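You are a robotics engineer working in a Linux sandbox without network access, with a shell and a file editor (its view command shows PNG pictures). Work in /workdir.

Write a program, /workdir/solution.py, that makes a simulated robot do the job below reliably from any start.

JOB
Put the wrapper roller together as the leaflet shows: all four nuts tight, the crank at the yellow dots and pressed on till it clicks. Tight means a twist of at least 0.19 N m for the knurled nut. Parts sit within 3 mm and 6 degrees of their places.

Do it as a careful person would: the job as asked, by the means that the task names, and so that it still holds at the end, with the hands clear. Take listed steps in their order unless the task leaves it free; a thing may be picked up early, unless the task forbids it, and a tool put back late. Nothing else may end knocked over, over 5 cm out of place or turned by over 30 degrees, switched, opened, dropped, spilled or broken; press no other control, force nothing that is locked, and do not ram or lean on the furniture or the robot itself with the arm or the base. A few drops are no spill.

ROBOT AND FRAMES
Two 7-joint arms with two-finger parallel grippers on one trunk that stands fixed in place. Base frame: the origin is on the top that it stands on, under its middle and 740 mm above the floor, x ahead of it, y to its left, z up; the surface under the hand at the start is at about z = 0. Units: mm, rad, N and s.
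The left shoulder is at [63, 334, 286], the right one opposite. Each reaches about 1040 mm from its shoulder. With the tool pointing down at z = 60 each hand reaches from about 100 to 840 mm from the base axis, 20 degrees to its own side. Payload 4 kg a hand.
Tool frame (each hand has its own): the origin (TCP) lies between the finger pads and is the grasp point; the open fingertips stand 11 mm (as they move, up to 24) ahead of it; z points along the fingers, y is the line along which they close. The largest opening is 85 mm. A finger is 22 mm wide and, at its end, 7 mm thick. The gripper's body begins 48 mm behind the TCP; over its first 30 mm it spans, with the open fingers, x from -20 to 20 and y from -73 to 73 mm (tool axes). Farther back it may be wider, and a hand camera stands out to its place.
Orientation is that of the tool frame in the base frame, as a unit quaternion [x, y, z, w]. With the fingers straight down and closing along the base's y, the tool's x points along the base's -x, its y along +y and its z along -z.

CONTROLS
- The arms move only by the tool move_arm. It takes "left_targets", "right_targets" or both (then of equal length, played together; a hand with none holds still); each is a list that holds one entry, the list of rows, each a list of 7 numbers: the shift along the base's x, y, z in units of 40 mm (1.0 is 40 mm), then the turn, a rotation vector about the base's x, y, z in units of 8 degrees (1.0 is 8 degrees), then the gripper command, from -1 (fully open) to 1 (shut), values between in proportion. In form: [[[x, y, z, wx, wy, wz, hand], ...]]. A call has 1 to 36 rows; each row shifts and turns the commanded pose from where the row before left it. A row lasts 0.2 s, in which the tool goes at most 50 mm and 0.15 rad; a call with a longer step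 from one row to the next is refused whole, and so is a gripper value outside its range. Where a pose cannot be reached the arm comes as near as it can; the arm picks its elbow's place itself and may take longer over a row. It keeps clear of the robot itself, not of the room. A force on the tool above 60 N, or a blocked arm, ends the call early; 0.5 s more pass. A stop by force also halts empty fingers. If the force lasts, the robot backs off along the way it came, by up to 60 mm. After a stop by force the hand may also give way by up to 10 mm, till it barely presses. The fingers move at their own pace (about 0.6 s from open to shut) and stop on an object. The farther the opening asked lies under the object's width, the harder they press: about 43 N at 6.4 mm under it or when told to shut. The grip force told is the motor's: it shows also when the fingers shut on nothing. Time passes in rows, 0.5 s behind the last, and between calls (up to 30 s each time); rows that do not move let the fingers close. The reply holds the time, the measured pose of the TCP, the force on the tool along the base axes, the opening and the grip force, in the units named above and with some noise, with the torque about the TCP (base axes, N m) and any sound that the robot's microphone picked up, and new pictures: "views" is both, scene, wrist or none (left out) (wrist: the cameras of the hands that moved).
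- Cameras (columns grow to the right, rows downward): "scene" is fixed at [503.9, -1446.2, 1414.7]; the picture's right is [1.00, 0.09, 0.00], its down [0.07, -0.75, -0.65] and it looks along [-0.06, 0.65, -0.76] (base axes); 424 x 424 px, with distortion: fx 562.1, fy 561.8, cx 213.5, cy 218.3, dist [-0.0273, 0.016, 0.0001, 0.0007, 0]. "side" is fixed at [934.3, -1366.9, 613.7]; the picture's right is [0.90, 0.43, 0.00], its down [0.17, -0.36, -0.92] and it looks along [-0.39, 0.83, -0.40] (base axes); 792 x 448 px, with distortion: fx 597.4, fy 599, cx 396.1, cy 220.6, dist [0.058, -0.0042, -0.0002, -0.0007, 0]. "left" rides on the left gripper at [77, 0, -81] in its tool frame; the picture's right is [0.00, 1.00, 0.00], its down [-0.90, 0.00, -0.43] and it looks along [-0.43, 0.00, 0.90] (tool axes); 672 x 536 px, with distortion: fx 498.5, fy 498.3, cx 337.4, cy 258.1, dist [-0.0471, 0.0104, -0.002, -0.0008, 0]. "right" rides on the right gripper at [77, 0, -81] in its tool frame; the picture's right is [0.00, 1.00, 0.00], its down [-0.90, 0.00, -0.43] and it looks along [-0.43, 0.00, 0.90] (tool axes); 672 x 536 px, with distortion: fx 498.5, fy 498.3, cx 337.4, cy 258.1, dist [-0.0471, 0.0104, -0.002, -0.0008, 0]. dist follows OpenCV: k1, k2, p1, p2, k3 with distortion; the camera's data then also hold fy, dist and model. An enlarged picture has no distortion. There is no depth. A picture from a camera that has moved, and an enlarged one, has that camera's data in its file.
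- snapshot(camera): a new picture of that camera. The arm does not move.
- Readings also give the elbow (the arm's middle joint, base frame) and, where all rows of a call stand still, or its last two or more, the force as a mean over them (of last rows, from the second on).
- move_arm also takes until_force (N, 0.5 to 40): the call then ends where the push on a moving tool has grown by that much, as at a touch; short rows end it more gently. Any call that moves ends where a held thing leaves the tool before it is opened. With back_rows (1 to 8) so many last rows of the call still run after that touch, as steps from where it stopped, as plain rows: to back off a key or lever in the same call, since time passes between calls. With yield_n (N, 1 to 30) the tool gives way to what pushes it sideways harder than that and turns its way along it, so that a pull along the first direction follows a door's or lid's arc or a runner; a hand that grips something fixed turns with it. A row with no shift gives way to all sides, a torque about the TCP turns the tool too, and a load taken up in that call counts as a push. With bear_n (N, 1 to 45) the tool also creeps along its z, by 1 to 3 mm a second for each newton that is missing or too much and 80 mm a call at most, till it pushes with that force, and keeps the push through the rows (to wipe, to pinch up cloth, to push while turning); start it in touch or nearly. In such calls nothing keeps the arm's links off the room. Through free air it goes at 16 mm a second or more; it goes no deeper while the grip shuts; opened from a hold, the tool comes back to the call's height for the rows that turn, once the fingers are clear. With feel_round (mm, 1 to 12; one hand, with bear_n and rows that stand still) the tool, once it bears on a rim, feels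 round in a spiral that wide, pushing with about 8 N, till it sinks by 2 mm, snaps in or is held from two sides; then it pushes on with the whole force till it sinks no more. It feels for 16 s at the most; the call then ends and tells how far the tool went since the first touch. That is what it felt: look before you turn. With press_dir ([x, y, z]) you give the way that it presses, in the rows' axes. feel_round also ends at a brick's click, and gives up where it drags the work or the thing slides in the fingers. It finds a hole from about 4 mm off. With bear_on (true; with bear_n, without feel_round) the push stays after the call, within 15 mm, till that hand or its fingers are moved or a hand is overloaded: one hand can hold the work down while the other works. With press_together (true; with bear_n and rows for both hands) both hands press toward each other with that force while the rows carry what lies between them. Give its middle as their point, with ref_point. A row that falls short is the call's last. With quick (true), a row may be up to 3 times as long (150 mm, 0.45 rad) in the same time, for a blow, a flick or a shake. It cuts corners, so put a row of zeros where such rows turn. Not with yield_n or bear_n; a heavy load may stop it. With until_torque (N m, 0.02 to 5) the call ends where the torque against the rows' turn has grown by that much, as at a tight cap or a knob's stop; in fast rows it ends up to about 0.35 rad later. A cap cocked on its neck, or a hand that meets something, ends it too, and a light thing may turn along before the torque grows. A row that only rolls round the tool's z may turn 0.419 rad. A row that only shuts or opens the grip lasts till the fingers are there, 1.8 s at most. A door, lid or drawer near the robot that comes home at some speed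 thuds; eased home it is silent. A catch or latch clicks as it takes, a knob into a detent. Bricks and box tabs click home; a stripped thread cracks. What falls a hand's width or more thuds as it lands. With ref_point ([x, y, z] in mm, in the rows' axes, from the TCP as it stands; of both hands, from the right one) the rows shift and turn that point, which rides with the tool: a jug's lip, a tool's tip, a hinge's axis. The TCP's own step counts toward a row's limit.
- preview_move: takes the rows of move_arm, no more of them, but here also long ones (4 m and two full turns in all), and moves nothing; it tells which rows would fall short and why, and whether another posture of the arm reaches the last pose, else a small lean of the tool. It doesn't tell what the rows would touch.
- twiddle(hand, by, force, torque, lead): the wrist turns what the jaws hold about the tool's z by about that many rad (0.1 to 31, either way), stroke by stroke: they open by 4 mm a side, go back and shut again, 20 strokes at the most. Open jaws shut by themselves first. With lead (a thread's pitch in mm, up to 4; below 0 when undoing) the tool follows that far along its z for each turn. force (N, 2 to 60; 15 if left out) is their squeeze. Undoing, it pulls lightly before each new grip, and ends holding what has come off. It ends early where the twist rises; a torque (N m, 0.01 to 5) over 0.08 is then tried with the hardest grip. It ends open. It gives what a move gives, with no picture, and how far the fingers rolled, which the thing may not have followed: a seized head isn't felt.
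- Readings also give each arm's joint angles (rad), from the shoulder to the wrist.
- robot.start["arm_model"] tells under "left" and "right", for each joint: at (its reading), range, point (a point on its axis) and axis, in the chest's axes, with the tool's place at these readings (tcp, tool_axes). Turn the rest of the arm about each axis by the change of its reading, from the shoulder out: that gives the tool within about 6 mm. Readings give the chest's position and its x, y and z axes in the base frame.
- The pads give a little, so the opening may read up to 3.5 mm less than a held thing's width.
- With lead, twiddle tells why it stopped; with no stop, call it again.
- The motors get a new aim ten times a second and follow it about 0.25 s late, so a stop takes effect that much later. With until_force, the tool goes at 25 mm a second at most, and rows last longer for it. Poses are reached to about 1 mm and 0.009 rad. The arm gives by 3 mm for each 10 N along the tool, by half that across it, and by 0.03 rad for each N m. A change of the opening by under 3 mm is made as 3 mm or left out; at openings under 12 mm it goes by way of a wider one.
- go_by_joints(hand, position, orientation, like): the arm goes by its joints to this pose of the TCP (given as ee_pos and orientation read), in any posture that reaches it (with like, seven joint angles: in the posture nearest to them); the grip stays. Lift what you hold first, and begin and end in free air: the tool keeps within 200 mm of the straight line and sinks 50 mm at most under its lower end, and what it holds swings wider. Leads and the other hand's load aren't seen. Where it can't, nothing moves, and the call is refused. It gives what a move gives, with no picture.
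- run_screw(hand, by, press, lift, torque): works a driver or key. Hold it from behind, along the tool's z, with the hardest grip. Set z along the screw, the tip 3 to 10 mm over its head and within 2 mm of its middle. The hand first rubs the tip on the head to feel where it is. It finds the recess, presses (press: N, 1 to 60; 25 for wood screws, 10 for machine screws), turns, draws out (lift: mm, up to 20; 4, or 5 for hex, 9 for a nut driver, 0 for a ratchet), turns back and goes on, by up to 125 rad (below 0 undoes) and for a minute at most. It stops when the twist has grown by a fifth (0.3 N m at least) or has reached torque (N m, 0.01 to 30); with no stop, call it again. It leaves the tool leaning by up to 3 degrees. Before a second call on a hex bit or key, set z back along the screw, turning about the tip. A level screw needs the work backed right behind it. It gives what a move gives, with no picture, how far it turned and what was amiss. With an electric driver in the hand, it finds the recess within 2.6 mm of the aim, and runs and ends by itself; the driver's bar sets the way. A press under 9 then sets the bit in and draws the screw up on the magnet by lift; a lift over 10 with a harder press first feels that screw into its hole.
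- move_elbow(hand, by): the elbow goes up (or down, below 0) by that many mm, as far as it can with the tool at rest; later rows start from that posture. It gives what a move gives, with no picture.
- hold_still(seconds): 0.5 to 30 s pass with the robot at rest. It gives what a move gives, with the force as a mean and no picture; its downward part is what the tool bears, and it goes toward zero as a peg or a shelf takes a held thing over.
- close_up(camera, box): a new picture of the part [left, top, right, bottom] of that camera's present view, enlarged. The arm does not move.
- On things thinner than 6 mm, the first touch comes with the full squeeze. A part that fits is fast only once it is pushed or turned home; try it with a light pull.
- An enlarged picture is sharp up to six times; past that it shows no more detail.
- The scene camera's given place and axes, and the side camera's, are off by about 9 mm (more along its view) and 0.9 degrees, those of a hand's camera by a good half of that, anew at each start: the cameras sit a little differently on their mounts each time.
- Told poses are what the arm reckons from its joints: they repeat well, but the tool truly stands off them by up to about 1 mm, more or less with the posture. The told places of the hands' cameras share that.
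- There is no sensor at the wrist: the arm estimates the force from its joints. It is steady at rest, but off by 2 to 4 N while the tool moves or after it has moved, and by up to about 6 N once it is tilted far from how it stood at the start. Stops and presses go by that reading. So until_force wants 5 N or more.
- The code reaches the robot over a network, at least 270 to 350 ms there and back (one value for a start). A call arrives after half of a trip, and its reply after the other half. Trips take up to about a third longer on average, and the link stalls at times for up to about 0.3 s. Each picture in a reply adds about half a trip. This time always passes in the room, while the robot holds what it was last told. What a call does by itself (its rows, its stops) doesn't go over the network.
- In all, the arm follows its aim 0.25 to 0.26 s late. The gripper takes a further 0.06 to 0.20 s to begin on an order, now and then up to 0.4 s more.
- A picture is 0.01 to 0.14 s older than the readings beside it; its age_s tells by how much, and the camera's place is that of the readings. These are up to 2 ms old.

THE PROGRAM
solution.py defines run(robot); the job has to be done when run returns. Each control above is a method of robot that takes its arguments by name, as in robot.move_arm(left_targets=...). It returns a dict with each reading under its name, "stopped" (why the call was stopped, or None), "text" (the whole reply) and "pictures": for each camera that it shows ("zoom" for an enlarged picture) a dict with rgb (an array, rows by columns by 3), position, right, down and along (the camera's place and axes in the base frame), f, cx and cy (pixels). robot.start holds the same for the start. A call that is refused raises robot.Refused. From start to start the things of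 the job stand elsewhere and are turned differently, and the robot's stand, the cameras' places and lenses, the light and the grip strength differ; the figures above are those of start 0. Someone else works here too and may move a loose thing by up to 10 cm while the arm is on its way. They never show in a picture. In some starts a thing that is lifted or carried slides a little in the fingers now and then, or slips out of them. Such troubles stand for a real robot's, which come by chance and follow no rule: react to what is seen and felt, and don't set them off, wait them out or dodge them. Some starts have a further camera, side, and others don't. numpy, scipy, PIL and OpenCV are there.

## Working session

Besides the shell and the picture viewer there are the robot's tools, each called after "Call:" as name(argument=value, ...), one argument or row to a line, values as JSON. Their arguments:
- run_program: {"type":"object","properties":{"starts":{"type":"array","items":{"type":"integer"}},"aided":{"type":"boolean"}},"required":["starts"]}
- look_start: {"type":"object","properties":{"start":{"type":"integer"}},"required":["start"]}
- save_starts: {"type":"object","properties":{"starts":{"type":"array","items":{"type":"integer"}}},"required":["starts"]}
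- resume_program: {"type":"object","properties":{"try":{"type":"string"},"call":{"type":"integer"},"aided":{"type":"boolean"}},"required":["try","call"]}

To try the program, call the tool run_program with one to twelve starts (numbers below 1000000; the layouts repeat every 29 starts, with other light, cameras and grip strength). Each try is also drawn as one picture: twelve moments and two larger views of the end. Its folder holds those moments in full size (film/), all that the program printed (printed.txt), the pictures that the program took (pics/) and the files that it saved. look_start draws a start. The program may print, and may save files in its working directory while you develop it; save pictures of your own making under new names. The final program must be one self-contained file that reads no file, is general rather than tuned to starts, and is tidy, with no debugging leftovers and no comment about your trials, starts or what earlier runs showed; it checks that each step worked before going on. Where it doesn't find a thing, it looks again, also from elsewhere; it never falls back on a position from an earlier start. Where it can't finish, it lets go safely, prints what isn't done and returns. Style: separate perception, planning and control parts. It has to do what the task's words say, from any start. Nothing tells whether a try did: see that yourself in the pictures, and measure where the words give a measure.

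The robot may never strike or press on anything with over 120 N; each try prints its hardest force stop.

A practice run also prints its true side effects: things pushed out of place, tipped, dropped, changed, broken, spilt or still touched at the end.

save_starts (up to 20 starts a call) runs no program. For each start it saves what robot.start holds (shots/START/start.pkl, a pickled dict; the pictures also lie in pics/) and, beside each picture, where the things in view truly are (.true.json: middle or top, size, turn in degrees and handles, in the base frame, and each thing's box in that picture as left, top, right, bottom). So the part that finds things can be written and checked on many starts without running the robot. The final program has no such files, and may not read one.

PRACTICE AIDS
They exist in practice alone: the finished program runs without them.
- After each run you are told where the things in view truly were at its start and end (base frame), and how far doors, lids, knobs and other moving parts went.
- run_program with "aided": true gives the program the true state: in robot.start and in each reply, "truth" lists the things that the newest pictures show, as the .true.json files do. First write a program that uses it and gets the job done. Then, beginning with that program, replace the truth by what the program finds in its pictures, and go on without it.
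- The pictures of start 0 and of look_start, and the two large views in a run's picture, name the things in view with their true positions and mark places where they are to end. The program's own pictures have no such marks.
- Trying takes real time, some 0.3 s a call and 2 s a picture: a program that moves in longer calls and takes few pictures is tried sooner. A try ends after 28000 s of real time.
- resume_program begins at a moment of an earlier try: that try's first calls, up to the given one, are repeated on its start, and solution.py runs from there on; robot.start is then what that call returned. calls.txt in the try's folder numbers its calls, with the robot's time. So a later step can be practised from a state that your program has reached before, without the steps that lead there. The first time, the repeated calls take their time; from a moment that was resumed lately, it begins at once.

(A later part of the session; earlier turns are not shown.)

```bash
cd /workdir && cat src/f_control.py src/h_job.py x_dev.py build.py ed.py lg.sh
```

```text
# ======================================================================================
# CONTROL: moving one arm and its gripper
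# ======================================================================================

class Setback(Exception):
    """A step did not work out; it may be tried again."""


class Dropped(Setback):
    """The held part has left the fingers."""


class Moved(Setback):
    """A loose part is not where it was seen."""

    def __init__(self, body):
        super().__init__(f"the {body.kind} is not where it was")
        self.spot = body.centre * (1, 1, 0)


class Arm:
    """One arm: what it last read, where it was told to be, and its moves."""

    def __init__(self, robot, side):
        self.robot, self.side = robot, side
        self.reading = robot.start
        self.kinematics = Kinematics(robot.start, side)
        self.aim = self.tool
        self.command = -1.0

    def read(self, name):
        return np.array(self.reading[f"{self.side}_{name}"], float)

    @property
    def tool(self):
        return pose(self.read("ee_pos"), Rotation.from_quat(self.read("orientation")).as_matrix())

    @property
    def gap(self):
        return float(self.read("finger_gap"))

    def _rows(self, path, stride=np.inf, turn=np.inf):
        rows = []
        for a, b in zip([self.aim] + path, path):
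            shift, rotation = b[:3, 3] - a[:3, 3], rotation_between(a, b)
            count = int(max(1, np.ceil(norm(shift) / stride), np.ceil(norm(rotation) / turn)))
            rows += [[*(shift / count / 40).tolist(), *(rotation / count / (8 * DEG)).tolist(), self.command]] * count
        return rows

    def _play(self, rows, **options):
        self.reading = self.robot.move_arm(**{f"{self.side}_targets": [rows]}, **options)
        return self.reading["stopped"]

    def reaches(self, path):
        """Whether the robot says that it can follow a path from where it is."""
        try:
            reply = self.robot.preview_move(**{f"{self.side}_targets": [self._rows(path)]})
        except self.robot.Refused:
            return False
        if "fall short" in reply["text"]: log("   preview", reply["text"][:300])
        return "fall short" not in reply["text"]

    def follow(self, path, stride=44.0, **options):
        """Go through some poses; gives the reason if it was stopped."""
        rows, stopped = self._rows(path, stride, 0.14), None
        for first in range(0, len(rows), 36):
            stopped = stopped or self._play(rows[first:first + 36], **options)
        self.aim = path[-1]
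        if stopped: log("   stopped", stopped)
        if stopped or norm(self.tool[:3, 3] - self.aim[:3, 3]) > 5:
            self.rest()
            self.aim = self.tool
        return stopped

    def rest(self, seconds=0.5):
        self.reading = self.robot.hold_still(seconds=seconds)

    def settle(self, goal):
        """Creep up on a pose nearby until the readings agree with it."""
        self.follow([nudged(self.aim, pose_error(self.tool, goal), self.aim[:3, 3])] * 3, 8)
        for _ in range(3):
            error = pose_error(self.tool, goal)
            if norm(error[:2]) < 0.45 and abs(error[2]) < 0.7 and norm(error[3:]) < 0.4 * DEG:
                break
            self.follow([nudged(self.aim, 0.7 * error, self.aim[:3, 3])] * 3, 8)

    def feel(self, way, width, force=8):
        """Bear on a rim and feel round for the opening."""
        self._play([[0.0] * 6 + [self.command]] * 2, bear_n=force, feel_round=width, press_dir=way.tolist())
        log("   feel", self.reading["stopped"])
        self.rest()
        self.aim = self.tool

    def open_to(self, opening):
        self.command = float(np.clip(1 - 2 * opening / FULL_OPENING, -1, 1))
        self._play([[0.0] * 6 + [self.command]])

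    def take_posture(self, joints, goal=None):
        """Go by the joints into a posture; gives whether it got there."""
        goal = self.kinematics.forward(joints)[0] if goal is None else goal
        try:
            self.reading = self.robot.go_by_joints(hand=self.side, position=goal[:3, 3].tolist(), like=joints.tolist(),
                                                   orientation=Rotation.from_matrix(goal[:3, :3]).as_quat().tolist())
        except self.robot.Refused:
            return False
        self.aim = self.tool
        return not self.reading["stopped"]

    def repose(self, goal):
        """Go to a pose by the joints, into a good posture for it."""
        joints = self.kinematics.posture(goal)
        return joints is not None and self.take_posture(joints, goal)


class Job:
    """The whole assembly."""

    def __init__(self, robot):
        self.world = World([])
        self.right, self.left = (Hand(robot, side, self.world) for side in ("right", "left"))
        shoulders = [hand.arm.kinematics.shoulder for hand in (self.right, self.left)]
        self.world.room.append(Body(stand_shape(shoulders), np.eye(4), "stand"))
        self.hand = self.right
        self.grey = None

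    def find_workplace(self):
        """Find the plate, calibrate the camera on it, and find what stands behind it."""
        hand, world = self.hand, self.world
        for spot in ((380, -300, 0), (300, -220, 0), (330, -380, 0), (420, -220, 0), (250, -300, 0), (450, -400, 0)):
            view = hand.look_at(np.array(spot, float), 470, 90 * DEG)
            plate = view and find_plate(view, world.room)
            if plate:
                break
        else:
            raise Setback("the plate was not found")
        world.plate, views = hand.calibrate(plate)
        self.grey = plate_grey(views, world.plate)
        wall = Body(WALL, world.plate.pose @ pose(LEAFLET_Y * Y), "wall")
        world.room.append(wall)
        for facing in (105, 60, 150):
            view = hand.look_at(place(world.plate.pose, (0, CRADLE_Y, 40)), 400, heading(world.plate.pose) + facing * DEG)
            found = find_rollers(view, world.plate, self.grey) if view else []
            views += [view] if view else []
            if len(found) == 3:
                break
        else:
            raise Setback("the rollers were not found")
        world.room += [found[0], find_leaflet(views, world.plate)]
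        world.loose += found[1:]
        return views

    def notice(self, view, all_rests=False):
        """Add the missing parts that a view shows."""
        world = self.world
        for kind in ("frame", "ramp", "block", "bar", "crank", "nut"):
            if kind in world.missing():
                rests = [up for up in PARTS[kind].rests if all_rests or tilt_of(resting(kind, up, np.zeros(3), 0)) < 0.1]
                world.loose += find_parts(view, kind, rests, self.grey, world.bodies(), world.on_bench)

    def survey(self, centre, radius, views=(), all_rests=False):
        """Look over the table about a point until no part is missing."""
        world = self.world
        spots = world.spots(30)
        spots = spots[norm((spots - centre)[:, :2]) < radius]
        views = list(views)
        for _ in range(20):
            for view in views:
                self.notice(view, all_rests)
            for view in views:
                spots = spots[~covered(view, spots, world.bodies())]
            spots = spots[np.min([body.distance(spots + 5 * Z) for body in world.bodies()], 0) > 8]
            log("survey", len(spots), world.missing())
            if not world.missing() or not len(spots):
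                return
            weights = np.exp(-2 * (norm(spots - centre) / radius) ** 2)
            target = spots[np.argmax((norm(spots[:, None] - spots) < 150) @ weights)]
            views = list(filter(None, [self.hand.look_at(target, 430)]))
            spots = spots[norm(spots - target) > (45 if views else 100)]

    def attempt(self, step):
        """Fetch a part for a step and fit it, or else move one to where it can be fetched better."""
        world, hand = self.world, self.hand
        parts = [body for body in world.loose if body.kind == step.kind]
        plans = [(*plan, body) for body in parts for plan in [hand.planner.direct(body, step, world.bodies(body))] if plan]
        if plans:
            _, grasp, body = min(plans, key=lambda plan: plan[0])
            hand.pick(body, grasp)
            hand.insert(step)
            return
        for body in parts:
            grasp = hand.planner.relay(body, step)
            if grasp:
                put = hand.planner.shelf(body, grasp, step)
                hand.pick(body, grasp)
                hand.put_down(put)
                return
        raise Setback(f"no {step.kind} can be gripped")

    def prepare(self):
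        self.left.park()
        views = self.find_workplace()
        self.survey(self.world.plate.centre * (1, 1, 0), 620, views)

    def do(self, step):
        for _ in range(6):
            try:
                if not any(body.kind == step.kind for body in self.world.loose):
                    self.survey(self.world.plate.centre * (1, 1, 0), 620)
                self.attempt(step)
            except Moved as moved:
                log("MOVED", moved)
                self.survey(moved.spot, 160)
            if step.name in self.world.fitted:
                return
        raise Setback(f"the {step.name} could not be fitted")
import pickle,time,json,os,sys,traceback
np.set_printoptions(precision=2,suppress=True,linewidth=200)
CFG=json.load(open('/workdir/cfg.json'))
_log=open('log.txt','w')
def log(*w):
    print(*[round(float(x),2) if isinstance(x,(float,np.floating)) else x for x in w],file=_log,flush=True)
class Counted:
    def __init__(s,robot,n=0):
        s.r,s.n,s.start,s.Refused=robot,n,robot.start,robot.Refused; s.last=robot.start
    def __getattr__(s,name):
        f=getattr(s.r,name)
        def call(**k):
            s.n+=1
            r=f(**k)
            if 'time_s' in r: s.last=r
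            return r
        return call
SH={'stand':None,'plate':PLATE,'cradle':CRADLE,'leaflet':LEAFLET,'wall':WALL,**{k:p.shape for k,p in PARTS.items()}}
def enc(b): return b and (b.kind,b.pose)
def dec(e): return e and Body(SH[e[0]],e[1],e[0])
def save(job,robot,tag):
    w=job.world
    d=dict(n=robot.n,room=[enc(b) for b in w.room[1:]],plate=enc(w.plate),loose=[enc(b) for b in w.loose],fitted={k:enc(b) for k,b in w.fitted.items()},grey=job.grey,side=job.hand.side,
      hands={h.side:dict(err=h.mount_error,load=enc(h.load),width=h.width,aim=h.arm.aim,command=h.arm.command,reading={k:v for k,v in robot.last.items() if k!='pictures'}) for h in (job.left,job.right)},start=robot.start)
    pickle.dump(d,open(f'ck_{tag}.pkl','wb')); log('== CHECKPOINT',tag,'call',robot.n,'t',robot.last['time_s'],'real',round(time.time()-T0))
def restore(robot,path):
    d=pickle.load(open(path,'rb')); now=robot.start; robot.start=d['start']; robot.n=d['n']; job=Job(robot); w=job.world
    w.room+=[dec(e) for e in d['room']]; w.plate=dec(d['plate']); w.loose+=[dec(e) for e in d['loose']]; w.fitted.update({k:dec(e) for k,e in d['fitted'].items()}); job.grey=d['grey']
    for h in (job.left,job.right):
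        e=d['hands'][h.side]; h.mount_error,h.load,h.width=e['err'],dec(e['load']),e['width']; h.arm.command,h.arm.reading=e['command'],now; robot.last=now; h.arm.aim=h.arm.tool
        if h.side==d['side']: job.hand=h
    return job
T0=time.time()
def run(robot):
    robot=Counted(robot)
    try:
        if CFG.get('resume'): job=restore(robot,'/workdir/runs/'+CFG['resume'])
        else: job=Job(robot); job.prepare(); save(job,robot,'0')
        for i,step in enumerate(STEPS[:CFG.get('steps',99)]):
            if step.name not in job.world.fitted:
                log('STEP',step.name); job.do(step); save(job,robot,str(i+1))
        if CFG.get('extra'): exec(open('/workdir/'+CFG['extra']).read(),dict(globals(),job=job,robot=robot))
    except Exception as e:
        log(traceback.format_exc()[-900:]); print('FAILED',repr(e))
import glob,sys,re
src=''.join(open(f).read() for f in sorted(glob.glob('/workdir/src/*.py')))
open('/workdir/lib.py','w').write(src)
if len(sys.argv)>1:
    open('/workdir/solution.py','w').write(src+('' if sys.argv[1]=='final' else '\n\n'+open(sys.argv[1]).read()))
def sub(f,a,b):
    f='/workdir/src/'+f; s=open(f).read(); assert s.count(a)==1,(f,a,s.count(a)); open(f,'w').write(s.replace(a,b))
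def cut(f,a,b,new):
    f='/workdir/src/'+f; s=open(f).read(); assert s.count(a)==1,(f,a,s.count(a)); i=s.index(a); j=s.index(b,i+1) if b else len(s); open(f,'w').write(s[:i]+new+s[j:])
#!/bin/bash
# lg.sh RUN : short log
f=$(ls -d /workdir/runs/$1*/ | head -1)log.txt
grep -v '^survey' $f | sed 's/(right hand).*//; s/(left hand).*//' | grep -v "${2:-zzzz}" | cut -c1-220
```

```bash
cd /workdir && cat src/g_hand.py
```

```text
class Hand:
    """One arm with its camera, at work on the things of the world."""

    PARKED = {"left": (0.8, -0.3, 0, 0.9, 0, 0.9), "right": (-0.3, -0.3, 0, 0.9, 0, 0.9)}

    def __init__(self, robot, side, world):
        self.robot, self.side, self.world = robot, side, world
        self.arm = Arm(robot, side)
        self.planner = Planner(self.arm.kinematics, world)
        self.mount = inverse(self.arm.tool) @ told_camera(robot.start["pictures"][side])
        self.mount_error = np.eye(4)
        self.load = None
        self.width = 0.0

    # ---- getting about

    def park(self):
        """Draw the arm up and back, out of the other one's way."""
        arm = self.arm
        arm.follow([arm.kinematics.within_reach(pose((-20, -20, max(380 - arm.aim[2, 3], 0))) @ arm.aim)])
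        arm.take_posture(np.r_[self.PARKED[self.side], arm.read("joint angles")[6]])

    def move(self, path, stride=44.0, **options):
        """Follow a path that should be free."""
        stopped = self.arm.follow(path, stride, **options)
        self.check_hold()
        if stopped or norm(self.arm.tool[:3, 3] - path[-1][:3, 3]) > 8:
            raise Setback(f"the {self.side} arm did not get there ({stopped})")

    def travel(self, goal):
        """Go over the top of everything to a pose; gives False, and stays, if there is no way."""
        arm = self.arm
        routes = self.planner.routes(arm.aim, goal, arm.gap, self.load)
        tried = []
        for route in itertools.islice(routes, 4):
            if arm.reaches(route):
                self.move(route)
                return True
            tried.append(route)
        if tried:
            leave, arrive = (arm.kinematics.within_reach(pose(70 * Z) @ tried[0][index]) for index in (0, -2))
            if arm.kinematics.posture(arrive) is not None and arm.reaches([tried[0][0], leave]):
                self.move([tried[0][0], leave])
                reposed = arm.repose(arrive)
                log("   repose", reposed)
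                self.check_hold()
                if reposed and arm.reaches(tried[0][-2:]):
                    self.move(tried[0][-2:])
                    return True
        return False

    def check_hold(self):
        if self.load and self.arm.gap < self.width - 5.5:
            self.load = None
            raise Dropped("the part slipped out of the fingers")

    # ---- looking

    def view(self):
        self.arm.rest()
        self.check_hold()
        picture = self.robot.snapshot(camera=self.side)["pictures"][self.side]
        fingers = Body(finger_shape(round(self.arm.gap)), told_camera(picture) @ inverse(self.mount))
        return View(picture, self.mount_error, fingers)

    def look_at(self, point, distance, facing=None):
        """A view of a point from about that far, or None if the camera can't get there."""
        facing = heading(self.arm.aim @ TOOL_DOWN) if facing is None else facing
        for tool in itertools.islice(self.planner.viewpoints(self.mount, point, distance, facing), 0, 16, 4):
            if self.travel(tool):
                return self.view()
        return None

    def calibrate(self, plate):
        """Look at the plate from many sides to learn how the camera sits; gives the plate and the views."""
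        views = []
        for facing, lean, distance in ((105, -25, 330), (135, 12, 400), (180, -5, 340), (225, 10, 400),
                                       (270, -25, 330), (330, 0, 340)):
            tool = tool_pose((0, 0, 0), heading(plate.pose) + facing * DEG, lean * DEG)
            tool[:3, 3] = place(plate.pose, 45 * Z) - place(tool @ self.mount, distance * Z)
            if self.arm.kinematics.effort(tool) < 1 and self.travel(tool):
                views.append(self.view())
        if len(views) < 3:
            raise Setback("the plate could not be seen from enough sides")
        self.mount_error, plate = calibrate(views, plate)
        supports = [view.support(plate) for view in views]
        log("calibrated", self.mount_error[:3, 3], np.round(supports, 2), plate.pose[:3, 3])
        if np.median(supports) < 0.55:
            raise Setback("the views of the plate do not agree")
        return plate, views

    # ---- picking up and putting down

    def pick(self, body, grasp):
        """Grip a loose part and lift it."""
        arm, world = self.arm, self.world
        arm.open_to(grasp.opening)
        if not self.travel(arm.kinematics.within_reach(backed(body.pose @ grasp.tool, 65), 6)):
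            raise Setback(f"there is no way to the {body.kind}")
        view = self.view()
        seen = sighted(view, body, world.bodies(body))
        world.loose.remove(body)
        if seen is None:
            raise Moved(body)
        world.loose.append(seen)
        log("  pick", body.kind, seen.centre, "off", seen.centre - body.centre, rotation_between(body.pose, seen.pose)[2] / DEG,
            "support", round(view.support(seen, world.bodies(seen)), 2), "lean", round(np.arccos(-arm.tool[2, 2]) / DEG))
        if norm(seen.corners - body.corners).max() > 6:
            raise Setback(f"the {body.kind} lies otherwise than thought")
        offset = arm.tool[:3, 3] - view.hand.pose[:3, 3]
        tool = pose(offset) @ seen.pose @ grasp.tool
        retreat = [backed(tool, distance) for distance in (30, 65)]
        if not arm.reaches([retreat[0], tool]):
            raise Setback(f"the arm does not reach the {body.kind}")
        stopped = arm.follow([backed(tool, 45)], 10, until_force=8) or arm.follow([tool], 5, until_force=8)
        if not stopped:
            arm.settle(tool)
            arm.open_to(grasp.width - 9)
            log("  gap", arm.gap, arm.read("gripper_force"), arm.read("wrist_force"))
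        if stopped or not grasp.width - 4.5 < arm.gap < grasp.width + 2.5:
            arm.open_to(grasp.opening)
            arm.follow(retreat[1:], 20)
            world.loose.remove(seen)
            raise Moved(seen)
        world.loose.remove(seen)
        self.load, self.width = seen.at(inverse(grasp.tool)), grasp.width
        self.move([pose(6 * Z) @ tool], 4)
        self.move([arm.kinematics.within_reach(pose(6 * Z) @ pose_, 6) for pose_ in retreat], 15)

    def inspect_load(self, view):
        """Measure how the held part sits in the fingers."""
        tool = view.hand.pose
        held = held_pose(view, self.load.at(tool @ self.load.pose), self.world.bodies())
        change = pose_error(self.load.pose, inverse(tool) @ held.pose)
        log("  load", change[:3], change[3:] / DEG, round(view.support(held, self.world.bodies()), 2), self.arm.gap)
        self.load = held.at(inverse(tool) @ held.pose)
        return held

    def let_go(self, play):
        """Open the fingers a little and draw them back."""
        arm = self.arm
        self.load = None
        arm.open_to(self.width + play)
        arm.follow([backed(arm.aim, 40)], 8, until_force=15)

    def put_down(self, put):
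        """Set the held part on the table."""
        arm = self.arm
        if not self.travel(backed(put.pose @ inverse(self.load.pose), 45)):
            raise Setback("there is no way to a free spot")
        self.inspect_load(self.view())
        tool = put.pose @ inverse(self.load.pose)
        self.move([pose(8 * Z) @ tool], 10)
        arm.follow([pose(-2 * Z) @ tool], 1.5, until_force=5)
        self.let_go(18)
        self.world.loose.append(put)

    # ---- fitting

    def line_up(self, step, turn, distance):
        """Bring the held part in line with its seat, that far off; gives the tool's pose for letting it go."""
        arm = self.arm
        for _ in range(3):
            view = self.view()
            held = self.inspect_load(view)
            seat = seat_in_view(view, self.world, step, held)
            goal = pose(arm.tool[:3, 3] - view.hand.pose[:3, 3]) @ seat @ step.release @ turn @ inverse(self.load.pose)
            way = seat[:3, :3] @ (inverse(step.seat)[:3, :3] @ step.way)
            error = pose_error(arm.tool, pose(distance * way) @ goal)
            aside = error[:3] - way * (error[:3] @ way)
            log("  line up", error[:3], error[3:] / DEG)
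            if norm(aside) < 0.6 and norm(error[:3]) < 2 and norm(error[3:]) < 0.6 * DEG:
                break
            if error[:3] @ way < -8:
                arm.settle(pose(aside - error[:3] + distance * way) @ goal)
                self.move([pose(way * (error[:3] @ way)) @ arm.aim], 5, until_force=8)
            else:
                arm.settle(pose(distance * way) @ goal)
        return goal, way

    def push(self, goal, way, stages, force):
        """Go straight toward a goal in stages of (distance left, stride); gives the distance left at the end."""
        arm = self.arm
        for left, stride in stages:
            step = left - (arm.tool[:3, 3] - goal[:3, 3]) @ way
            if step < 0 and arm.follow([pose(step * way) @ arm.aim], stride, until_force=force):
                break
        arm.rest()
        self.check_hold()
        error = pose_error(goal, arm.tool)
        log("  pushed", error[:3], error[3:] / DEG, arm.read("wrist_force"), arm.read("torque"))
        return error[:3] @ way

    def present(self, step):
        """Carry the held part to its seat; gives the turn with which it goes in."""
        world = self.world
        fit = self.planner.fitting(step, Grasp(inverse(self.load.pose), self.width, self.width, 0), world.bodies())
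        if fit is None:
            raise Setback(f"the {step.kind} can't go in as it is held")
        way = world.plate.pose[:3, :3] @ step.way
        there = pose((step.entry + 12) * way) @ world.plate.pose @ step.seat @ step.release @ fit[1]
        there = pose(max(ROD_TOP + 12 - self.load.at(there).corners[:, 2].min(), 0) * Z) @ there
        if not self.travel(there @ inverse(self.load.pose)):
            raise Setback(f"there is no way to the place of the {step.name}")
        return fit[1]

    def feed(self, goal, way, entry):
        """Push the held part along its guides, feeling round where it catches; gives the distance left."""
        stages = [(max(entry - 20, 5), 2), (5, 5), (-3, 1.5)]
        left = self.push(goal, way, stages, 7)
        for _ in range(3):
            if left < 2:
                break
            self.arm.feel(way, 3)
            before, left = left, self.push(goal, way, stages, 7)
            if before - left < 1.5:
                break
        return left

    def insert(self, step):
        """Lower the held part into its seat and let it go."""
        turn = self.present(step)
        for attempt in range(3):
            goal, way = self.line_up(step, turn, step.entry + 4)
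            left = self.feed(goal, way, step.entry)
            if left < 2:
                self.let_go(8)
                self.world.fitted[step.name] = Body(PARTS[step.kind].shape, self.world.plate.pose @ step.seat @ turn, step.kind)
                return
            self.move([pose((step.entry + 4 - left) * way) @ self.arm.aim], 5)
        raise Setback(f"the {step.name} does not go in")
```

```bash
cd /workdir && cat src/e_planning.py src/d_finding.py
```

```text
# ======================================================================================
# PLANNING: what the arm can reach, and along which way
# ======================================================================================

def tool_pose(position, facing, lean=0.0):
    """The tool with its camera facing a compass direction; a lean above 0 points the fingers that way too."""
    return pose(position) @ spin(Z, facing) @ spin(Y, -lean) @ TOOL_DOWN


class Kinematics:
    """One arm's joints, from the model that the robot tells."""

    def __init__(self, start, side):
        model = start["arm_model"][side]
        chest = pose(start["chest position"], np.array(start["chest axes"], float).T)
        self.at, self.limits = np.array(model["at"]), np.array(model["range"])
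        self.points = place(chest, model["point"])
        self.axes = unit(np.array(model["axis"]) @ chest[:3, :3].T)
        self.tool = chest @ pose(model["tcp"], Rotation.from_matrix(np.array(model["tool_axes"]).T).as_matrix())
        self.shoulder = np.r_[self.points[0, :2], self.points[1, 2]]
        self.upper_arm, self.forearm = norm(self.points[3] - self.points[1]), norm(self.points[5] - self.points[3])
        self.hand_length = norm(self.tool[:3, 3] - self.points[5])
        self.spans = [np.sqrt(self.upper_arm ** 2 + self.forearm ** 2 + 2 * self.upper_arm * self.forearm * np.cos(bend))
                      for bend in self.limits[3, ::-1]]

    def wrist(self, tool):
        return tool[:3, 3] - self.hand_length * tool[:3, 2]

    def slack(self, tool):
        """How far the wrist is from the nearest and the farthest that it can be from the shoulder."""
        span = norm(self.wrist(tool) - self.shoulder)
        return min(span - self.spans[0], self.spans[1] - span)

    def forward(self, joints):
        """The tool's pose, and each joint's point and axis."""
        carried, points, axes = np.eye(4), [], []
        for point, axis, turn in zip(self.points, self.axes, joints - self.at):
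            points.append(place(carried, point))
            axes.append(carried[:3, :3] @ axis)
            turned = spin(axis, turn)
            turned[:3, 3] = point - turned[:3, :3] @ point
            carried = carried @ turned
        return carried @ self.tool, np.array(points), np.array(axes)

    def solve(self, tool, seed, margin=0.04):
        """Joint angles near a seed that reach a pose, or None."""
        joints = np.array(seed, float)
        for _ in range(60):
            now, points, axes = self.forward(joints)
            error = np.r_[tool[:3, 3] - now[:3, 3], 300 * rotation_between(now, tool)]
            if norm(error) < 1:
                return joints
            jacobian = np.c_[np.cross(axes, now[:3, 3] - points), 300 * axes].T
            step = jacobian.T @ np.linalg.solve(jacobian @ jacobian.T + 100 * np.eye(6), error)
            joints = np.clip(joints + step * min(1, 0.4 / np.abs(step).max()), *(self.limits + (margin, -margin)).T)
        return None

    def posture(self, tool):
        """A posture for a pose with the elbow up and the joints far from their ends, or None."""
        if self.slack(tool) < 0:
            return None
        bearing = np.arctan2(*(self.wrist(tool) - self.shoulder)[1::-1]) * np.sign(self.axes[0, 2])
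        found = [self.solve(tool, [bearing, 0.6, 0, 1.5, roll, 1.0, twist])
                 for roll, twist in ((0, 0), (0, -2), (0, 2), (-1.3, 0), (1.3, 0))]
        found = [joints for joints in found if joints is not None]
        return min(found, key=lambda joints: norm(joints[[2, 2, 4, 6]])) if found else None

    def polar(self, tool):
        """A pose as seen from the shoulder: bearing, radius, height, lean (two numbers) and twist."""
        x, y, z = tool[:3, 3] - self.shoulder * (1, 1, 0)
        local = spin(Z, -np.arctan2(y, x)) @ tool @ TOOL_DOWN
        lean = unit(np.cross(Z, local[:3, 2])) * np.arccos(np.clip(local[2, 2], -1, 1))
        twist = heading(pose(turn=-lean) @ local) % (2 * np.pi)
        return np.array([np.arctan2(y, x), np.hypot(x, y), z, lean[0], lean[1], twist])

    def from_polar(self, values):
        bearing, radius, z, lean_x, lean_y, twist = values
        return (pose(self.shoulder * (1, 1, 0)) @ spin(Z, bearing) @ pose((radius, 0, z), (lean_x, lean_y, 0))
                @ spin(Z, twist) @ TOOL_DOWN)

    def strain(self, tool):
        """From 0 to 1, how near the last joint comes to its end, which lies where the camera faces outward."""
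        return float(np.clip(1 - abs(wrap(self.polar(tool)[5])) / (50 * DEG), 0, 1))

    def swings(self, start, goal):
        """Ways from pose to pose round the shoulder; the first keeps the last joint off its end."""
        a, b = self.polar(start), self.polar(goal)
        other = b - np.r_[np.zeros(5), 2 * np.pi * np.sign(b[5] - a[5])]
        for end in (b, other):
            count = int(np.ceil(max(np.abs((end - a) / (0.2, 100, 100, 0.3, 0.3, 0.6)).max(), 1)))
            yield [self.from_polar(a + (end - a) * k / count) for k in range(1, count + 1)]

    def within_reach(self, tool, spare=12.0):
        """A pose, drawn toward the shoulder or pushed off it as far as the arm needs."""
        offset = self.wrist(tool) - self.shoulder
        span = np.clip(norm(offset), self.spans[0] + spare, self.spans[1] - spare)
        radius = np.sqrt(max(span ** 2 - offset[2] ** 2, 0))
        return pose(np.r_[unit(offset[:2]) * radius - offset[:2], 0]) @ tool

    def effort(self, tool):
        """A cost for holding a pose; infinite out of reach."""
        slack = self.slack(tool)
        return np.inf if slack < 6 else 1.5 * self.strain(tool) + 0.5 * max(0, 1 - slack / 40)


def between(a, b, share):
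    return pose(a[:3, 3] + share * (b[:3, 3] - a[:3, 3]), share * rotation_between(a, b)) @ pose(turn=a[:3, :3])


def subdivided(path, stride=35.0):
    """The poses along a path after its first, at most a stride apart."""
    poses = []
    for a, b in zip(path, path[1:]):
        count = int(np.ceil(max(norm(b[:3, 3] - a[:3, 3]), 150 * norm(rotation_between(a, b)), 1) / stride))
        poses += [between(a, b, k / count) for k in range(1, count + 1)]
    return poses


def backed(tool, distance):
    return tool @ pose(-distance * Z)


def hand_at(tool, opening):
    return Body(hand_shape(int(min(round(opening), FULL_OPENING))), tool)


def clearance(mover, bodies):
    return min([mover.gap_to(body) for body in bodies] + [30.0])


def tilt_of(body):
    """How far a part would have to be tipped to lie as it is laid out."""
    return min(np.arccos(np.clip((body.pose @ inverse(turn))[2, 2], -1, 1)) for turn in PARTS[body.kind].turns)


@dataclass
class World:
    """What is known to stand where."""
    room: list
    plate: Body = None
    loose: list = field(default_factory=list)
    fitted: dict = field(default_factory=dict)

    def bodies(self, *without):
        known = self.room + [self.plate] + self.loose + list(self.fitted.values())
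        return [body for body in known if body is not None and body not in without]

    def missing(self):
        """The kinds of which fewer are known than the steps need."""
        known = [body.kind for body in self.bodies()]
        return [kind for kind in PARTS if known.count(kind) < sum(step.kind == kind for step in STEPS)]

    def on_bench(self, point):
        x, y, _ = place(inverse(self.plate.pose), point).T
        return (np.abs(x) < 560) & (np.abs(y) < 400)

    def spots(self, pitch):
        """Points on the table about the plate, with nothing known on them."""
        spots = place(self.plate.pose, [(x, y, 0) for x in np.arange(-510, 511, pitch) for y in np.arange(-360, 361, pitch)])
        return spots[np.min([body.distance(spots + 5 * Z) for body in self.bodies()], 0) > 8]


@dataclass
class Grasp:
    """The tool's pose in a part's frame, the part's width there and the opening to come with."""
    tool: np.ndarray
    width: float
    opening: float
    cost: float


class Planner:
    """Chooses viewpoints, grasps, places to put things and the ways between them."""

    LEANS = np.array([0, -10, 10, -20, 20, -32, 32, -45, 45, -55]) * DEG
    TRAVEL_HEIGHT = ROD_TOP + 18

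    def __init__(self, kinematics, world):
        self.kinematics, self.world = kinematics, world

    def viewpoints(self, mount, target, distance, facing):
        """Tool poses from which the camera sees a point, those that look most steeply and turn least first."""
        found = []
        for way, lean, stretch in itertools.product(np.arange(0, 360, 20) * DEG, np.array([-22, -10, 2, 14, 26]) * DEG,
                                                    (1, 0.8)):
            tool = tool_pose((0, 0, 0), way, lean)
            tool[:3, 3] = target - place(tool @ mount, (0, 0, distance * stretch))
            cost = lean + 3 * (1 - stretch) + 0.25 * abs(wrap(way - facing)) + self.kinematics.effort(tool)
            if np.isfinite(cost) and self.kinematics.slack(tool) > 20 and tool[2, 3] > self.TRAVEL_HEIGHT + 15:
                found.append((cost, len(found), tool))
        for _, _, tool in sorted(found):
            eye, bodies = place(tool, mount[:3, 3]), self.world.bodies()
            near = [body for body in bodies if body.distance(target[None])[0] > 5]
            if not any(body.hides(eye, target[None], 3)[0] for body in near) and self.room_for(tool, 85, bodies) > 25:
                yield tool

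    @staticmethod
    def room_for(tool, opening, bodies, load=None):
        """The least gap between the hand with its load and some bodies; below 0 if the hand meets the table."""
        hand = hand_at(tool, opening)
        if hand.corners[:, 2].min() < 0.8:
            return -1.0
        return min([clearance(hand, bodies)] + ([clearance(load.at(tool @ load.pose), bodies)] if load else []))

    def routes(self, start, goal, opening, load):
        """Ways from pose to pose over the top of everything, that keep clear of all known bodies."""
        def lifted(tool, extra):
            movers = [hand_at(tool, opening)] + ([load.at(tool @ load.pose)] if load else [])
            rise = self.TRAVEL_HEIGHT + extra - min(mover.corners[:, 2].min() for mover in movers)
            return pose(max(rise, 0) * Z) @ tool

        bodies = self.world.bodies()
        needed = min([12.0] + [self.room_for(tool, opening, bodies, load) - 2 for tool in (start, goal)])
        for extra, choice in ((0, 0), (60, 0), (140, 0), (0, 1), (140, 1), (240, 0)):
            first, last = (self.kinematics.within_reach(lifted(tool, extra)) for tool in (start, goal))
            swing = [lifted(tool, extra) for tool in list(self.kinematics.swings(first, last))[choice]]
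            path = [start] + [self.kinematics.within_reach(tool) for tool in [first] + swing] + [goal]
            if all(self.room_for(tool, opening, bodies, load) >= needed for tool in subdivided(path)):
                yield path[1:]

    def grasps(self, body):
        """All grasps of a part as it lies that the arm can hold, whatever stands round it; the easiest first."""
        found = []
        for pinch, side, lean in itertools.product(PARTS[body.kind].pinches, (-1, 1), self.LEANS):
            axis, foot = body.pose[:3, :3] @ pinch.axis, place(body.pose, pinch.point)
            edge = 9 * np.clip(lean / (40 * DEG), -1, 1)
            foot[2] = max(foot[2] - pinch.depth, body.corners[:, 2].min() + 2) + (11 - abs(edge)) * abs(np.sin(lean))
            tool = tool_pose(foot, np.arctan2(axis[1], axis[0]) + side * np.pi / 2, lean)
            tool = tool @ pose((-edge, 0, -tip_reach(pinch.width)))
            cost = pinch.cost + 2.5 * abs(lean) + self.kinematics.effort(tool)
            if abs(axis[2]) < 0.3 and np.isfinite(cost):
                found.append(Grasp(inverse(body.pose) @ tool, pinch.width, pinch.width, cost))
        return sorted(found, key=lambda grasp: grasp.cost)

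    def usable(self, body, grasp, others):
        """The grasp with the opening that leaves most room to go in and out, or None if there is no room."""
        tool = body.pose @ grasp.tool
        load = body.at(inverse(grasp.tool))
        for play, needed in ((20, 8), (14, 4), (9, 2)):
            opening = min(grasp.width + play, FULL_OPENING)
            room = min(self.room_for(backed(tool, distance), opening, others) for distance in (0, 30, 65))
            if room >= needed and hand_at(tool, opening).gap_to(body) > 0.5:
                carried = min(clearance(load.at(backed(tool, distance) @ load.pose), others) for distance in (30, 65))
                if carried > min(2, clearance(body, others) - 1):
                    return Grasp(grasp.tool, grasp.width, opening, grasp.cost + (20 - play) / 20)
        return None

    def fitting(self, step, grasp, others):
        """With a grasp, the best of a part's poses for letting it go at its seat: (cost, its turn) or None."""
        found = []
        for turn in PARTS[step.kind].turns:
            tool = self.world.plate.pose @ step.seat @ step.release @ turn @ grasp.tool
            way = self.world.plate.pose[:3, :3] @ step.way
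            stages = [pose(way * share * (step.entry + 5)) @ tool for share in (0, 0.3, 0.6, 1)]
            lean = np.arccos(np.clip(-tool[2, 2], -1, 1))
            cost = max(map(self.kinematics.effort, stages)) + (np.inf if step.kind == "nut" and lean > 0.05 else 0)
            if lean < 36 * DEG and np.isfinite(cost):
                found.append((cost, len(found), turn, stages))
        for cost, _, turn, stages in sorted(found):
            room = min(self.room_for(tool, grasp.width + 5, others) for tool in stages)
            if room > 0.5:
                return cost + 0.5 * max(0, 1 - room / 5), turn
        return None

    def direct(self, body, step, others):
        """The best grasp that takes a part straight to its seat: (cost, grasp) or None."""
        best = None
        for grasp in self.grasps(body):
            if best and grasp.cost >= best[0]:
                break
            fit = self.fitting(step, grasp, others)
            grasp = fit and self.usable(body, grasp, others)
            if grasp and (not best or grasp.cost + fit[0] < best[0]):
                best = grasp.cost + fit[0], grasp
        return best

    def free_spots(self, body):
        """Roomy spots on the table within easy reach, the best first."""
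        spots, others = self.world.spots(35), self.world.bodies(body)
        room = np.min([other.distance(spots + 10 * Z) for other in others], 0) - body.shape.radius
        radius = norm((spots - self.kinematics.shoulder)[:, :2])
        x, y, _ = place(inverse(self.world.plate.pose), spots).T
        cost = np.abs(radius - 420) / 200 + norm(spots - body.centre) / 600 - np.minimum(room, 50) / 25
        safe = (room > 8) & (np.abs(x) < 340) & (y > -230) & (y < 200)
        return spots[safe][np.argsort(cost[safe])]

    def shelf(self, body, grasp, step):
        """Where to put a part down from a grasp, upright or nearer to it and easy to grip; or None."""
        others = self.world.bodies(body)
        rests = [up for up in PARTS[body.kind].rests if abs(grasp.tool[:3, 1] @ up) < 0.05]
        rests.sort(key=lambda up: tilt_of(resting(body.kind, up, np.zeros(3), 0)))
        for up, spot in itertools.product(rests, self.free_spots(body)[:10]):
            options = [resting(body.kind, up, spot, yaw) for yaw in np.arange(0, 360, 30) * DEG]
            if tilt_of(options[0]) > max(tilt_of(body) - 0.5, 0.1):
                break
            for put in sorted(options, key=lambda put: self.kinematics.effort(put.pose @ grasp.tool))[:6]:
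                tool = put.pose @ grasp.tool
                if tool[2, 2] < -0.5 and self.kinematics.effort(tool) < 0.5 and self.usable(put, grasp, others):
                    if tilt_of(put) > 0.1 or step is None or self.direct(put, step, others):
                        return put
        return None

    def relay(self, body, step):
        """A grasp that takes a part to a better place on the table, or None."""
        others = self.world.bodies(body)
        usable = filter(None, (self.usable(body, grasp, others) for grasp in self.grasps(body)))
        return next((grasp for grasp in itertools.islice(usable, 14) if self.shelf(body, grasp, step)), None)


def plate_grey(views, plate):
    """The plate's colour, against which all other colours are judged."""
    return np.median(np.vstack([v.rgb[v.silhouette(plate) & ~v.silhouette(v.hand)] for v in views]), 0)


def paint_mask(view, paint, grey):
    """The pixels that have one of the parts' colours."""
    hue, depth, light = cv2.cvtColor(view.smooth / grey.astype(np.float32), cv2.COLOR_RGB2HSV).transpose(2, 0, 1)
    if paint == "red":
        return ((hue < 14) | (hue > 345)) & (depth > 0.35)
    if paint == "brass":
        return (hue > 28) & (hue < 72) & ((depth > 0.56) | (hue > 46) & (depth > 0.24) & (light > 1.2))
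    if paint == "wood":
        return (hue > 28) & (hue < 42) & (depth > 0.27) & (depth < 0.58)
    if paint == "blue":
        return (hue > 195) & (hue < 245) & (depth > 0.3)
    if paint == "black":
        return (depth < 0.27) & (light < 0.85)
    size = int(13 * view.scale(view.cast(view.middle, 0)[0])) | 1
    around = cv2.morphologyEx(light, cv2.MORPH_CLOSE, cv2.getStructuringElement(cv2.MORPH_ELLIPSE, (size, size)))
    return (depth < 0.3) & (light < 0.72 * around)


def resting(kind, up, spot, yaw):
    """A part on the table with its middle over a spot, and one of its directions upward."""
    shape = PARTS[kind].shape
    turn = spin(Z, yaw) @ pose(turn=Rotation.align_vectors([Z], [up])[0].as_matrix())
    shift = np.r_[spot[:2] - place(turn, shape.centre)[:2], -place(turn, shape.corners)[:, 2].min()]
    return Body(shape, pose(shift) @ turn, kind)


def slide(view, guesses, spread, tolerance):
    """Slide the outlines of some bodies over the picture, up to spread mm; gives them best first."""
    scale = view.scale(guesses[0].centre)
    stride = max(1, int(round(tolerance * scale)))
    shifts = np.arange(-int(spread * scale / stride), int(spread * scale / stride) + 1) * stride
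    maps = np.array([cv2.dilate(m, np.ones((2 * stride - 1,) * 2)) for m in view.edge_maps])
    maps = np.pad(maps - 0.6 * maps.mean(0), ((0, 0), (1, 1), (1, 1)))
    found = []
    for body in guesses:
        _, pixels, normals = view.trace(body, everywhere=True)
        keep = slice(None, None, len(pixels) // 120 + 1)
        which = np.round(np.arctan2(*normals[keep].T[::-1]) * 8 / np.pi).astype(int) % 8
        columns, rows = (np.clip(np.round(pixels[keep, i, None] + shifts).astype(int) + 1, 0, view.size[i] + 1)
                         for i in (0, 1))
        scores = maps[which[:, None, None], rows[:, :, None], columns[:, None]].mean(0)
        row, column = np.unravel_index(scores.argmax(), scores.shape)
        spot = view.cast(view.project(body.centre) + shifts[[column, row]], body.centre[2])[0]
        found.append((-scores.max(), len(found), body.at(pose(spot - body.centre) @ body.pose)))
    return [body for _, _, body in sorted(found)]


def best_fit(view, guesses, spread, blockers, leeway=ON_TABLE):
    """The best of some guesses, slid over the picture and refined: (support, body)."""
    tolerance = min(0.065 * guesses[0].shape.radius, 5)
    fits = [refine([view], guess, leeway, 2 * tolerance + 1, blockers, rounds=5)
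            for guess in slide(view, guesses, spread, tolerance)[:4]]
    return max(((view.support(fit, blockers), fit) for fit in fits), key=lambda pair: pair[0])


def find_parts(view, kind, rests, grey, known, allowed):
    """Parts of one kind that a view shows beside the known bodies, at spots that a test allows."""
    part = PARTS[kind]
    painted = paint_mask(view, part.paint, grey)
    free = np.ones(painted.shape, np.uint8)
    for body in [view.hand] + known:
        free[view.silhouette(body)] = 0
    left = painted * cv2.erode(free, np.ones((5, 5))).astype(np.float32)
    blur = 0.5 * part.patch * view.scale(view.cast(view.middle, 0)[0])
    found = []
    for _ in range(25):
        _, peak, _, pixel = cv2.minMaxLoc(cv2.GaussianBlur(left, (0, 0), blur))
        if peak < 0.3:
            break
        cv2.circle(left, pixel, int(2.5 * blur), 0, -1)
        fits = []
        for up in rests:
            spot = view.cast(pixel, resting(kind, up, np.zeros(3), 0).centre[2])[0]
            yaws = np.arange(0, 2 * np.pi / (len(part.turns) if up @ Z > 0.99 else 1), 7.5 * DEG)
            if allowed(spot):
                fits.append(best_fit(view, [resting(kind, up, spot, yaw) for yaw in yaws], part.spread, known))
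        support, body = max(fits, key=lambda pair: pair[0], default=(0, None))
        if support > part.proof[0] and view.sight(body, known) > 0.7 and not any(body.overlaps(b) for b in known + found):
            inside = view.silhouette(body)
            if np.sum(painted & inside & (free > 0)) > part.proof[1] * np.sum(inside & (free > 0)):
                found.append(body)
                left[cv2.dilate(inside.astype(np.uint8), np.ones((7, 7))) > 0] = 0
    return found


def find_leaflet(views, plate):
    """The leaflet on its stand behind the plate."""
    guesses = [Body(LEAFLET, plate.pose @ pose((x, LEAFLET_Y, 0)), "leaflet") for x in range(-120, 121, 8)]
    views = sorted(views, key=lambda view: -view.sight(guesses[len(guesses) // 2]))[:4]

    def evidence(body):
        return sum(view.pulls(body, 4 * view.scale(body.centre))[3].sum() for view in views)

    return refine(views, max(guesses, key=evidence), reach=8)


def find_rollers(view, plate, grey):
    """The cradle and the rollers in it, as far as a view shows them."""
    guesses = [Body(CRADLE, plate.pose @ pose((0, CRADLE_Y, 0)) @ spin(Z, yaw * DEG), "cradle") for yaw in range(-12, 13, 3)]
    support, cradle = best_fit(view, guesses, 60, [])
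    berths = [cradle.pose @ pose((0, y * CRADLE_PITCH / 2, CRADLE_AXIS)) @ turn for y in (-1, 1) for turn in HALF_TURN]
    found = [cradle]
    for kind in ("drive roller", "pressure roller"):
        painted = paint_mask(view, PARTS[kind].paint, grey)
        gears = [painted[view.silhouette(Body(GEAR, berth))] for berth in berths]
        shares = [gear.mean() if len(gear) else 0 for gear in gears]
        guess = Body(PARTS[kind].shape, berths[int(np.argmax(shares))], kind)
        found.append(refine([view], guess, np.array([5, 1, 1e-3, 1e-5, 1e-5, 0.01]), 5, [cradle], guess.pose[:3, :3]))
        if max(shares) < 0.25 or view.support(found[-1], [cradle]) < PARTS[kind].proof[0]:
            found.pop()
    return found if support > 0.4 else []


def sighted(view, body, blockers):
    """A loose part where a view shows it, near where it was thought to be; None if it is not there."""
    for guesses, spread in (([body], 0), ([body.at(nudged(body.pose, np.r_[np.zeros(5), a * DEG], body.centre))
                                           for a in range(-15, 16, 5)], 12)):
        support, seen = best_fit(view, guesses, spread, blockers)
        if support > 0.7 * PARTS[body.kind].proof[0]:
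            return seen
    return None


def held_pose(view, expected, blockers):
    """A held part as a view shows it. It can slide and swing between the pads, but hardly across them."""
    return refine([view], expected, np.array([4, 0.7, 4, 0.012, 0.08, 0.012]), 2.5, blockers, view.hand.pose[:3, :3], 8)


def seat_in_view(view, world, step, held):
    """A step's seat as this view shows its guides."""
    blockers = world.bodies() + [held]
    plate = refine([view], world.plate, np.array([1, 1, 0.7, 0.002, 0.002, 0.004]), 1.5,
                   [body for body in blockers if body is not world.plate])
    shift = plate.pose @ inverse(world.plate.pose)
    errors = []
    for name in step.guides:
        known = world.fitted[name]
        guide = refine([view], known.at(shift @ known.pose), np.array([1, 1, 0.3, 0.005, 0.005, 0.02]), 1.5,
                       [body for body in blockers if body is not known])
        errors.append(place(inverse(plate.pose), guide.pose[:3, 3]) - next(s for s in STEPS if s.name == name).seat[:3, 3])
        log("   guide", errors[-1], rotation_between(known.pose, guide.pose) / DEG, round(view.support(guide, [b for b in blockers if b is not known]), 2))
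    log("   plate", plate.pose[:3, 3] - world.plate.pose[:3, 3], rotation_between(world.plate.pose, plate.pose) / DEG,
        round(view.support(plate, [b for b in blockers if b is not world.plate]), 2))
    return plate.pose @ pose(np.mean(errors, 0) * (1, 1, 0) if errors else np.zeros(3)) @ step.seat


def covered(view, spots, blockers):
    """On which spots of the table a view would have shown a part."""
    inside = view.contains(view.project(spots), 45) & (unit(view.eye - spots)[:, 2] > 0.65)
    for offset in (0 * Z, (20, 0, 5), (-20, 0, 5), (0, 20, 5), (0, -20, 5)):
        inside &= view.shows(spots + offset + Z, blockers if offset[2] == 0 else ())
    return inside
```

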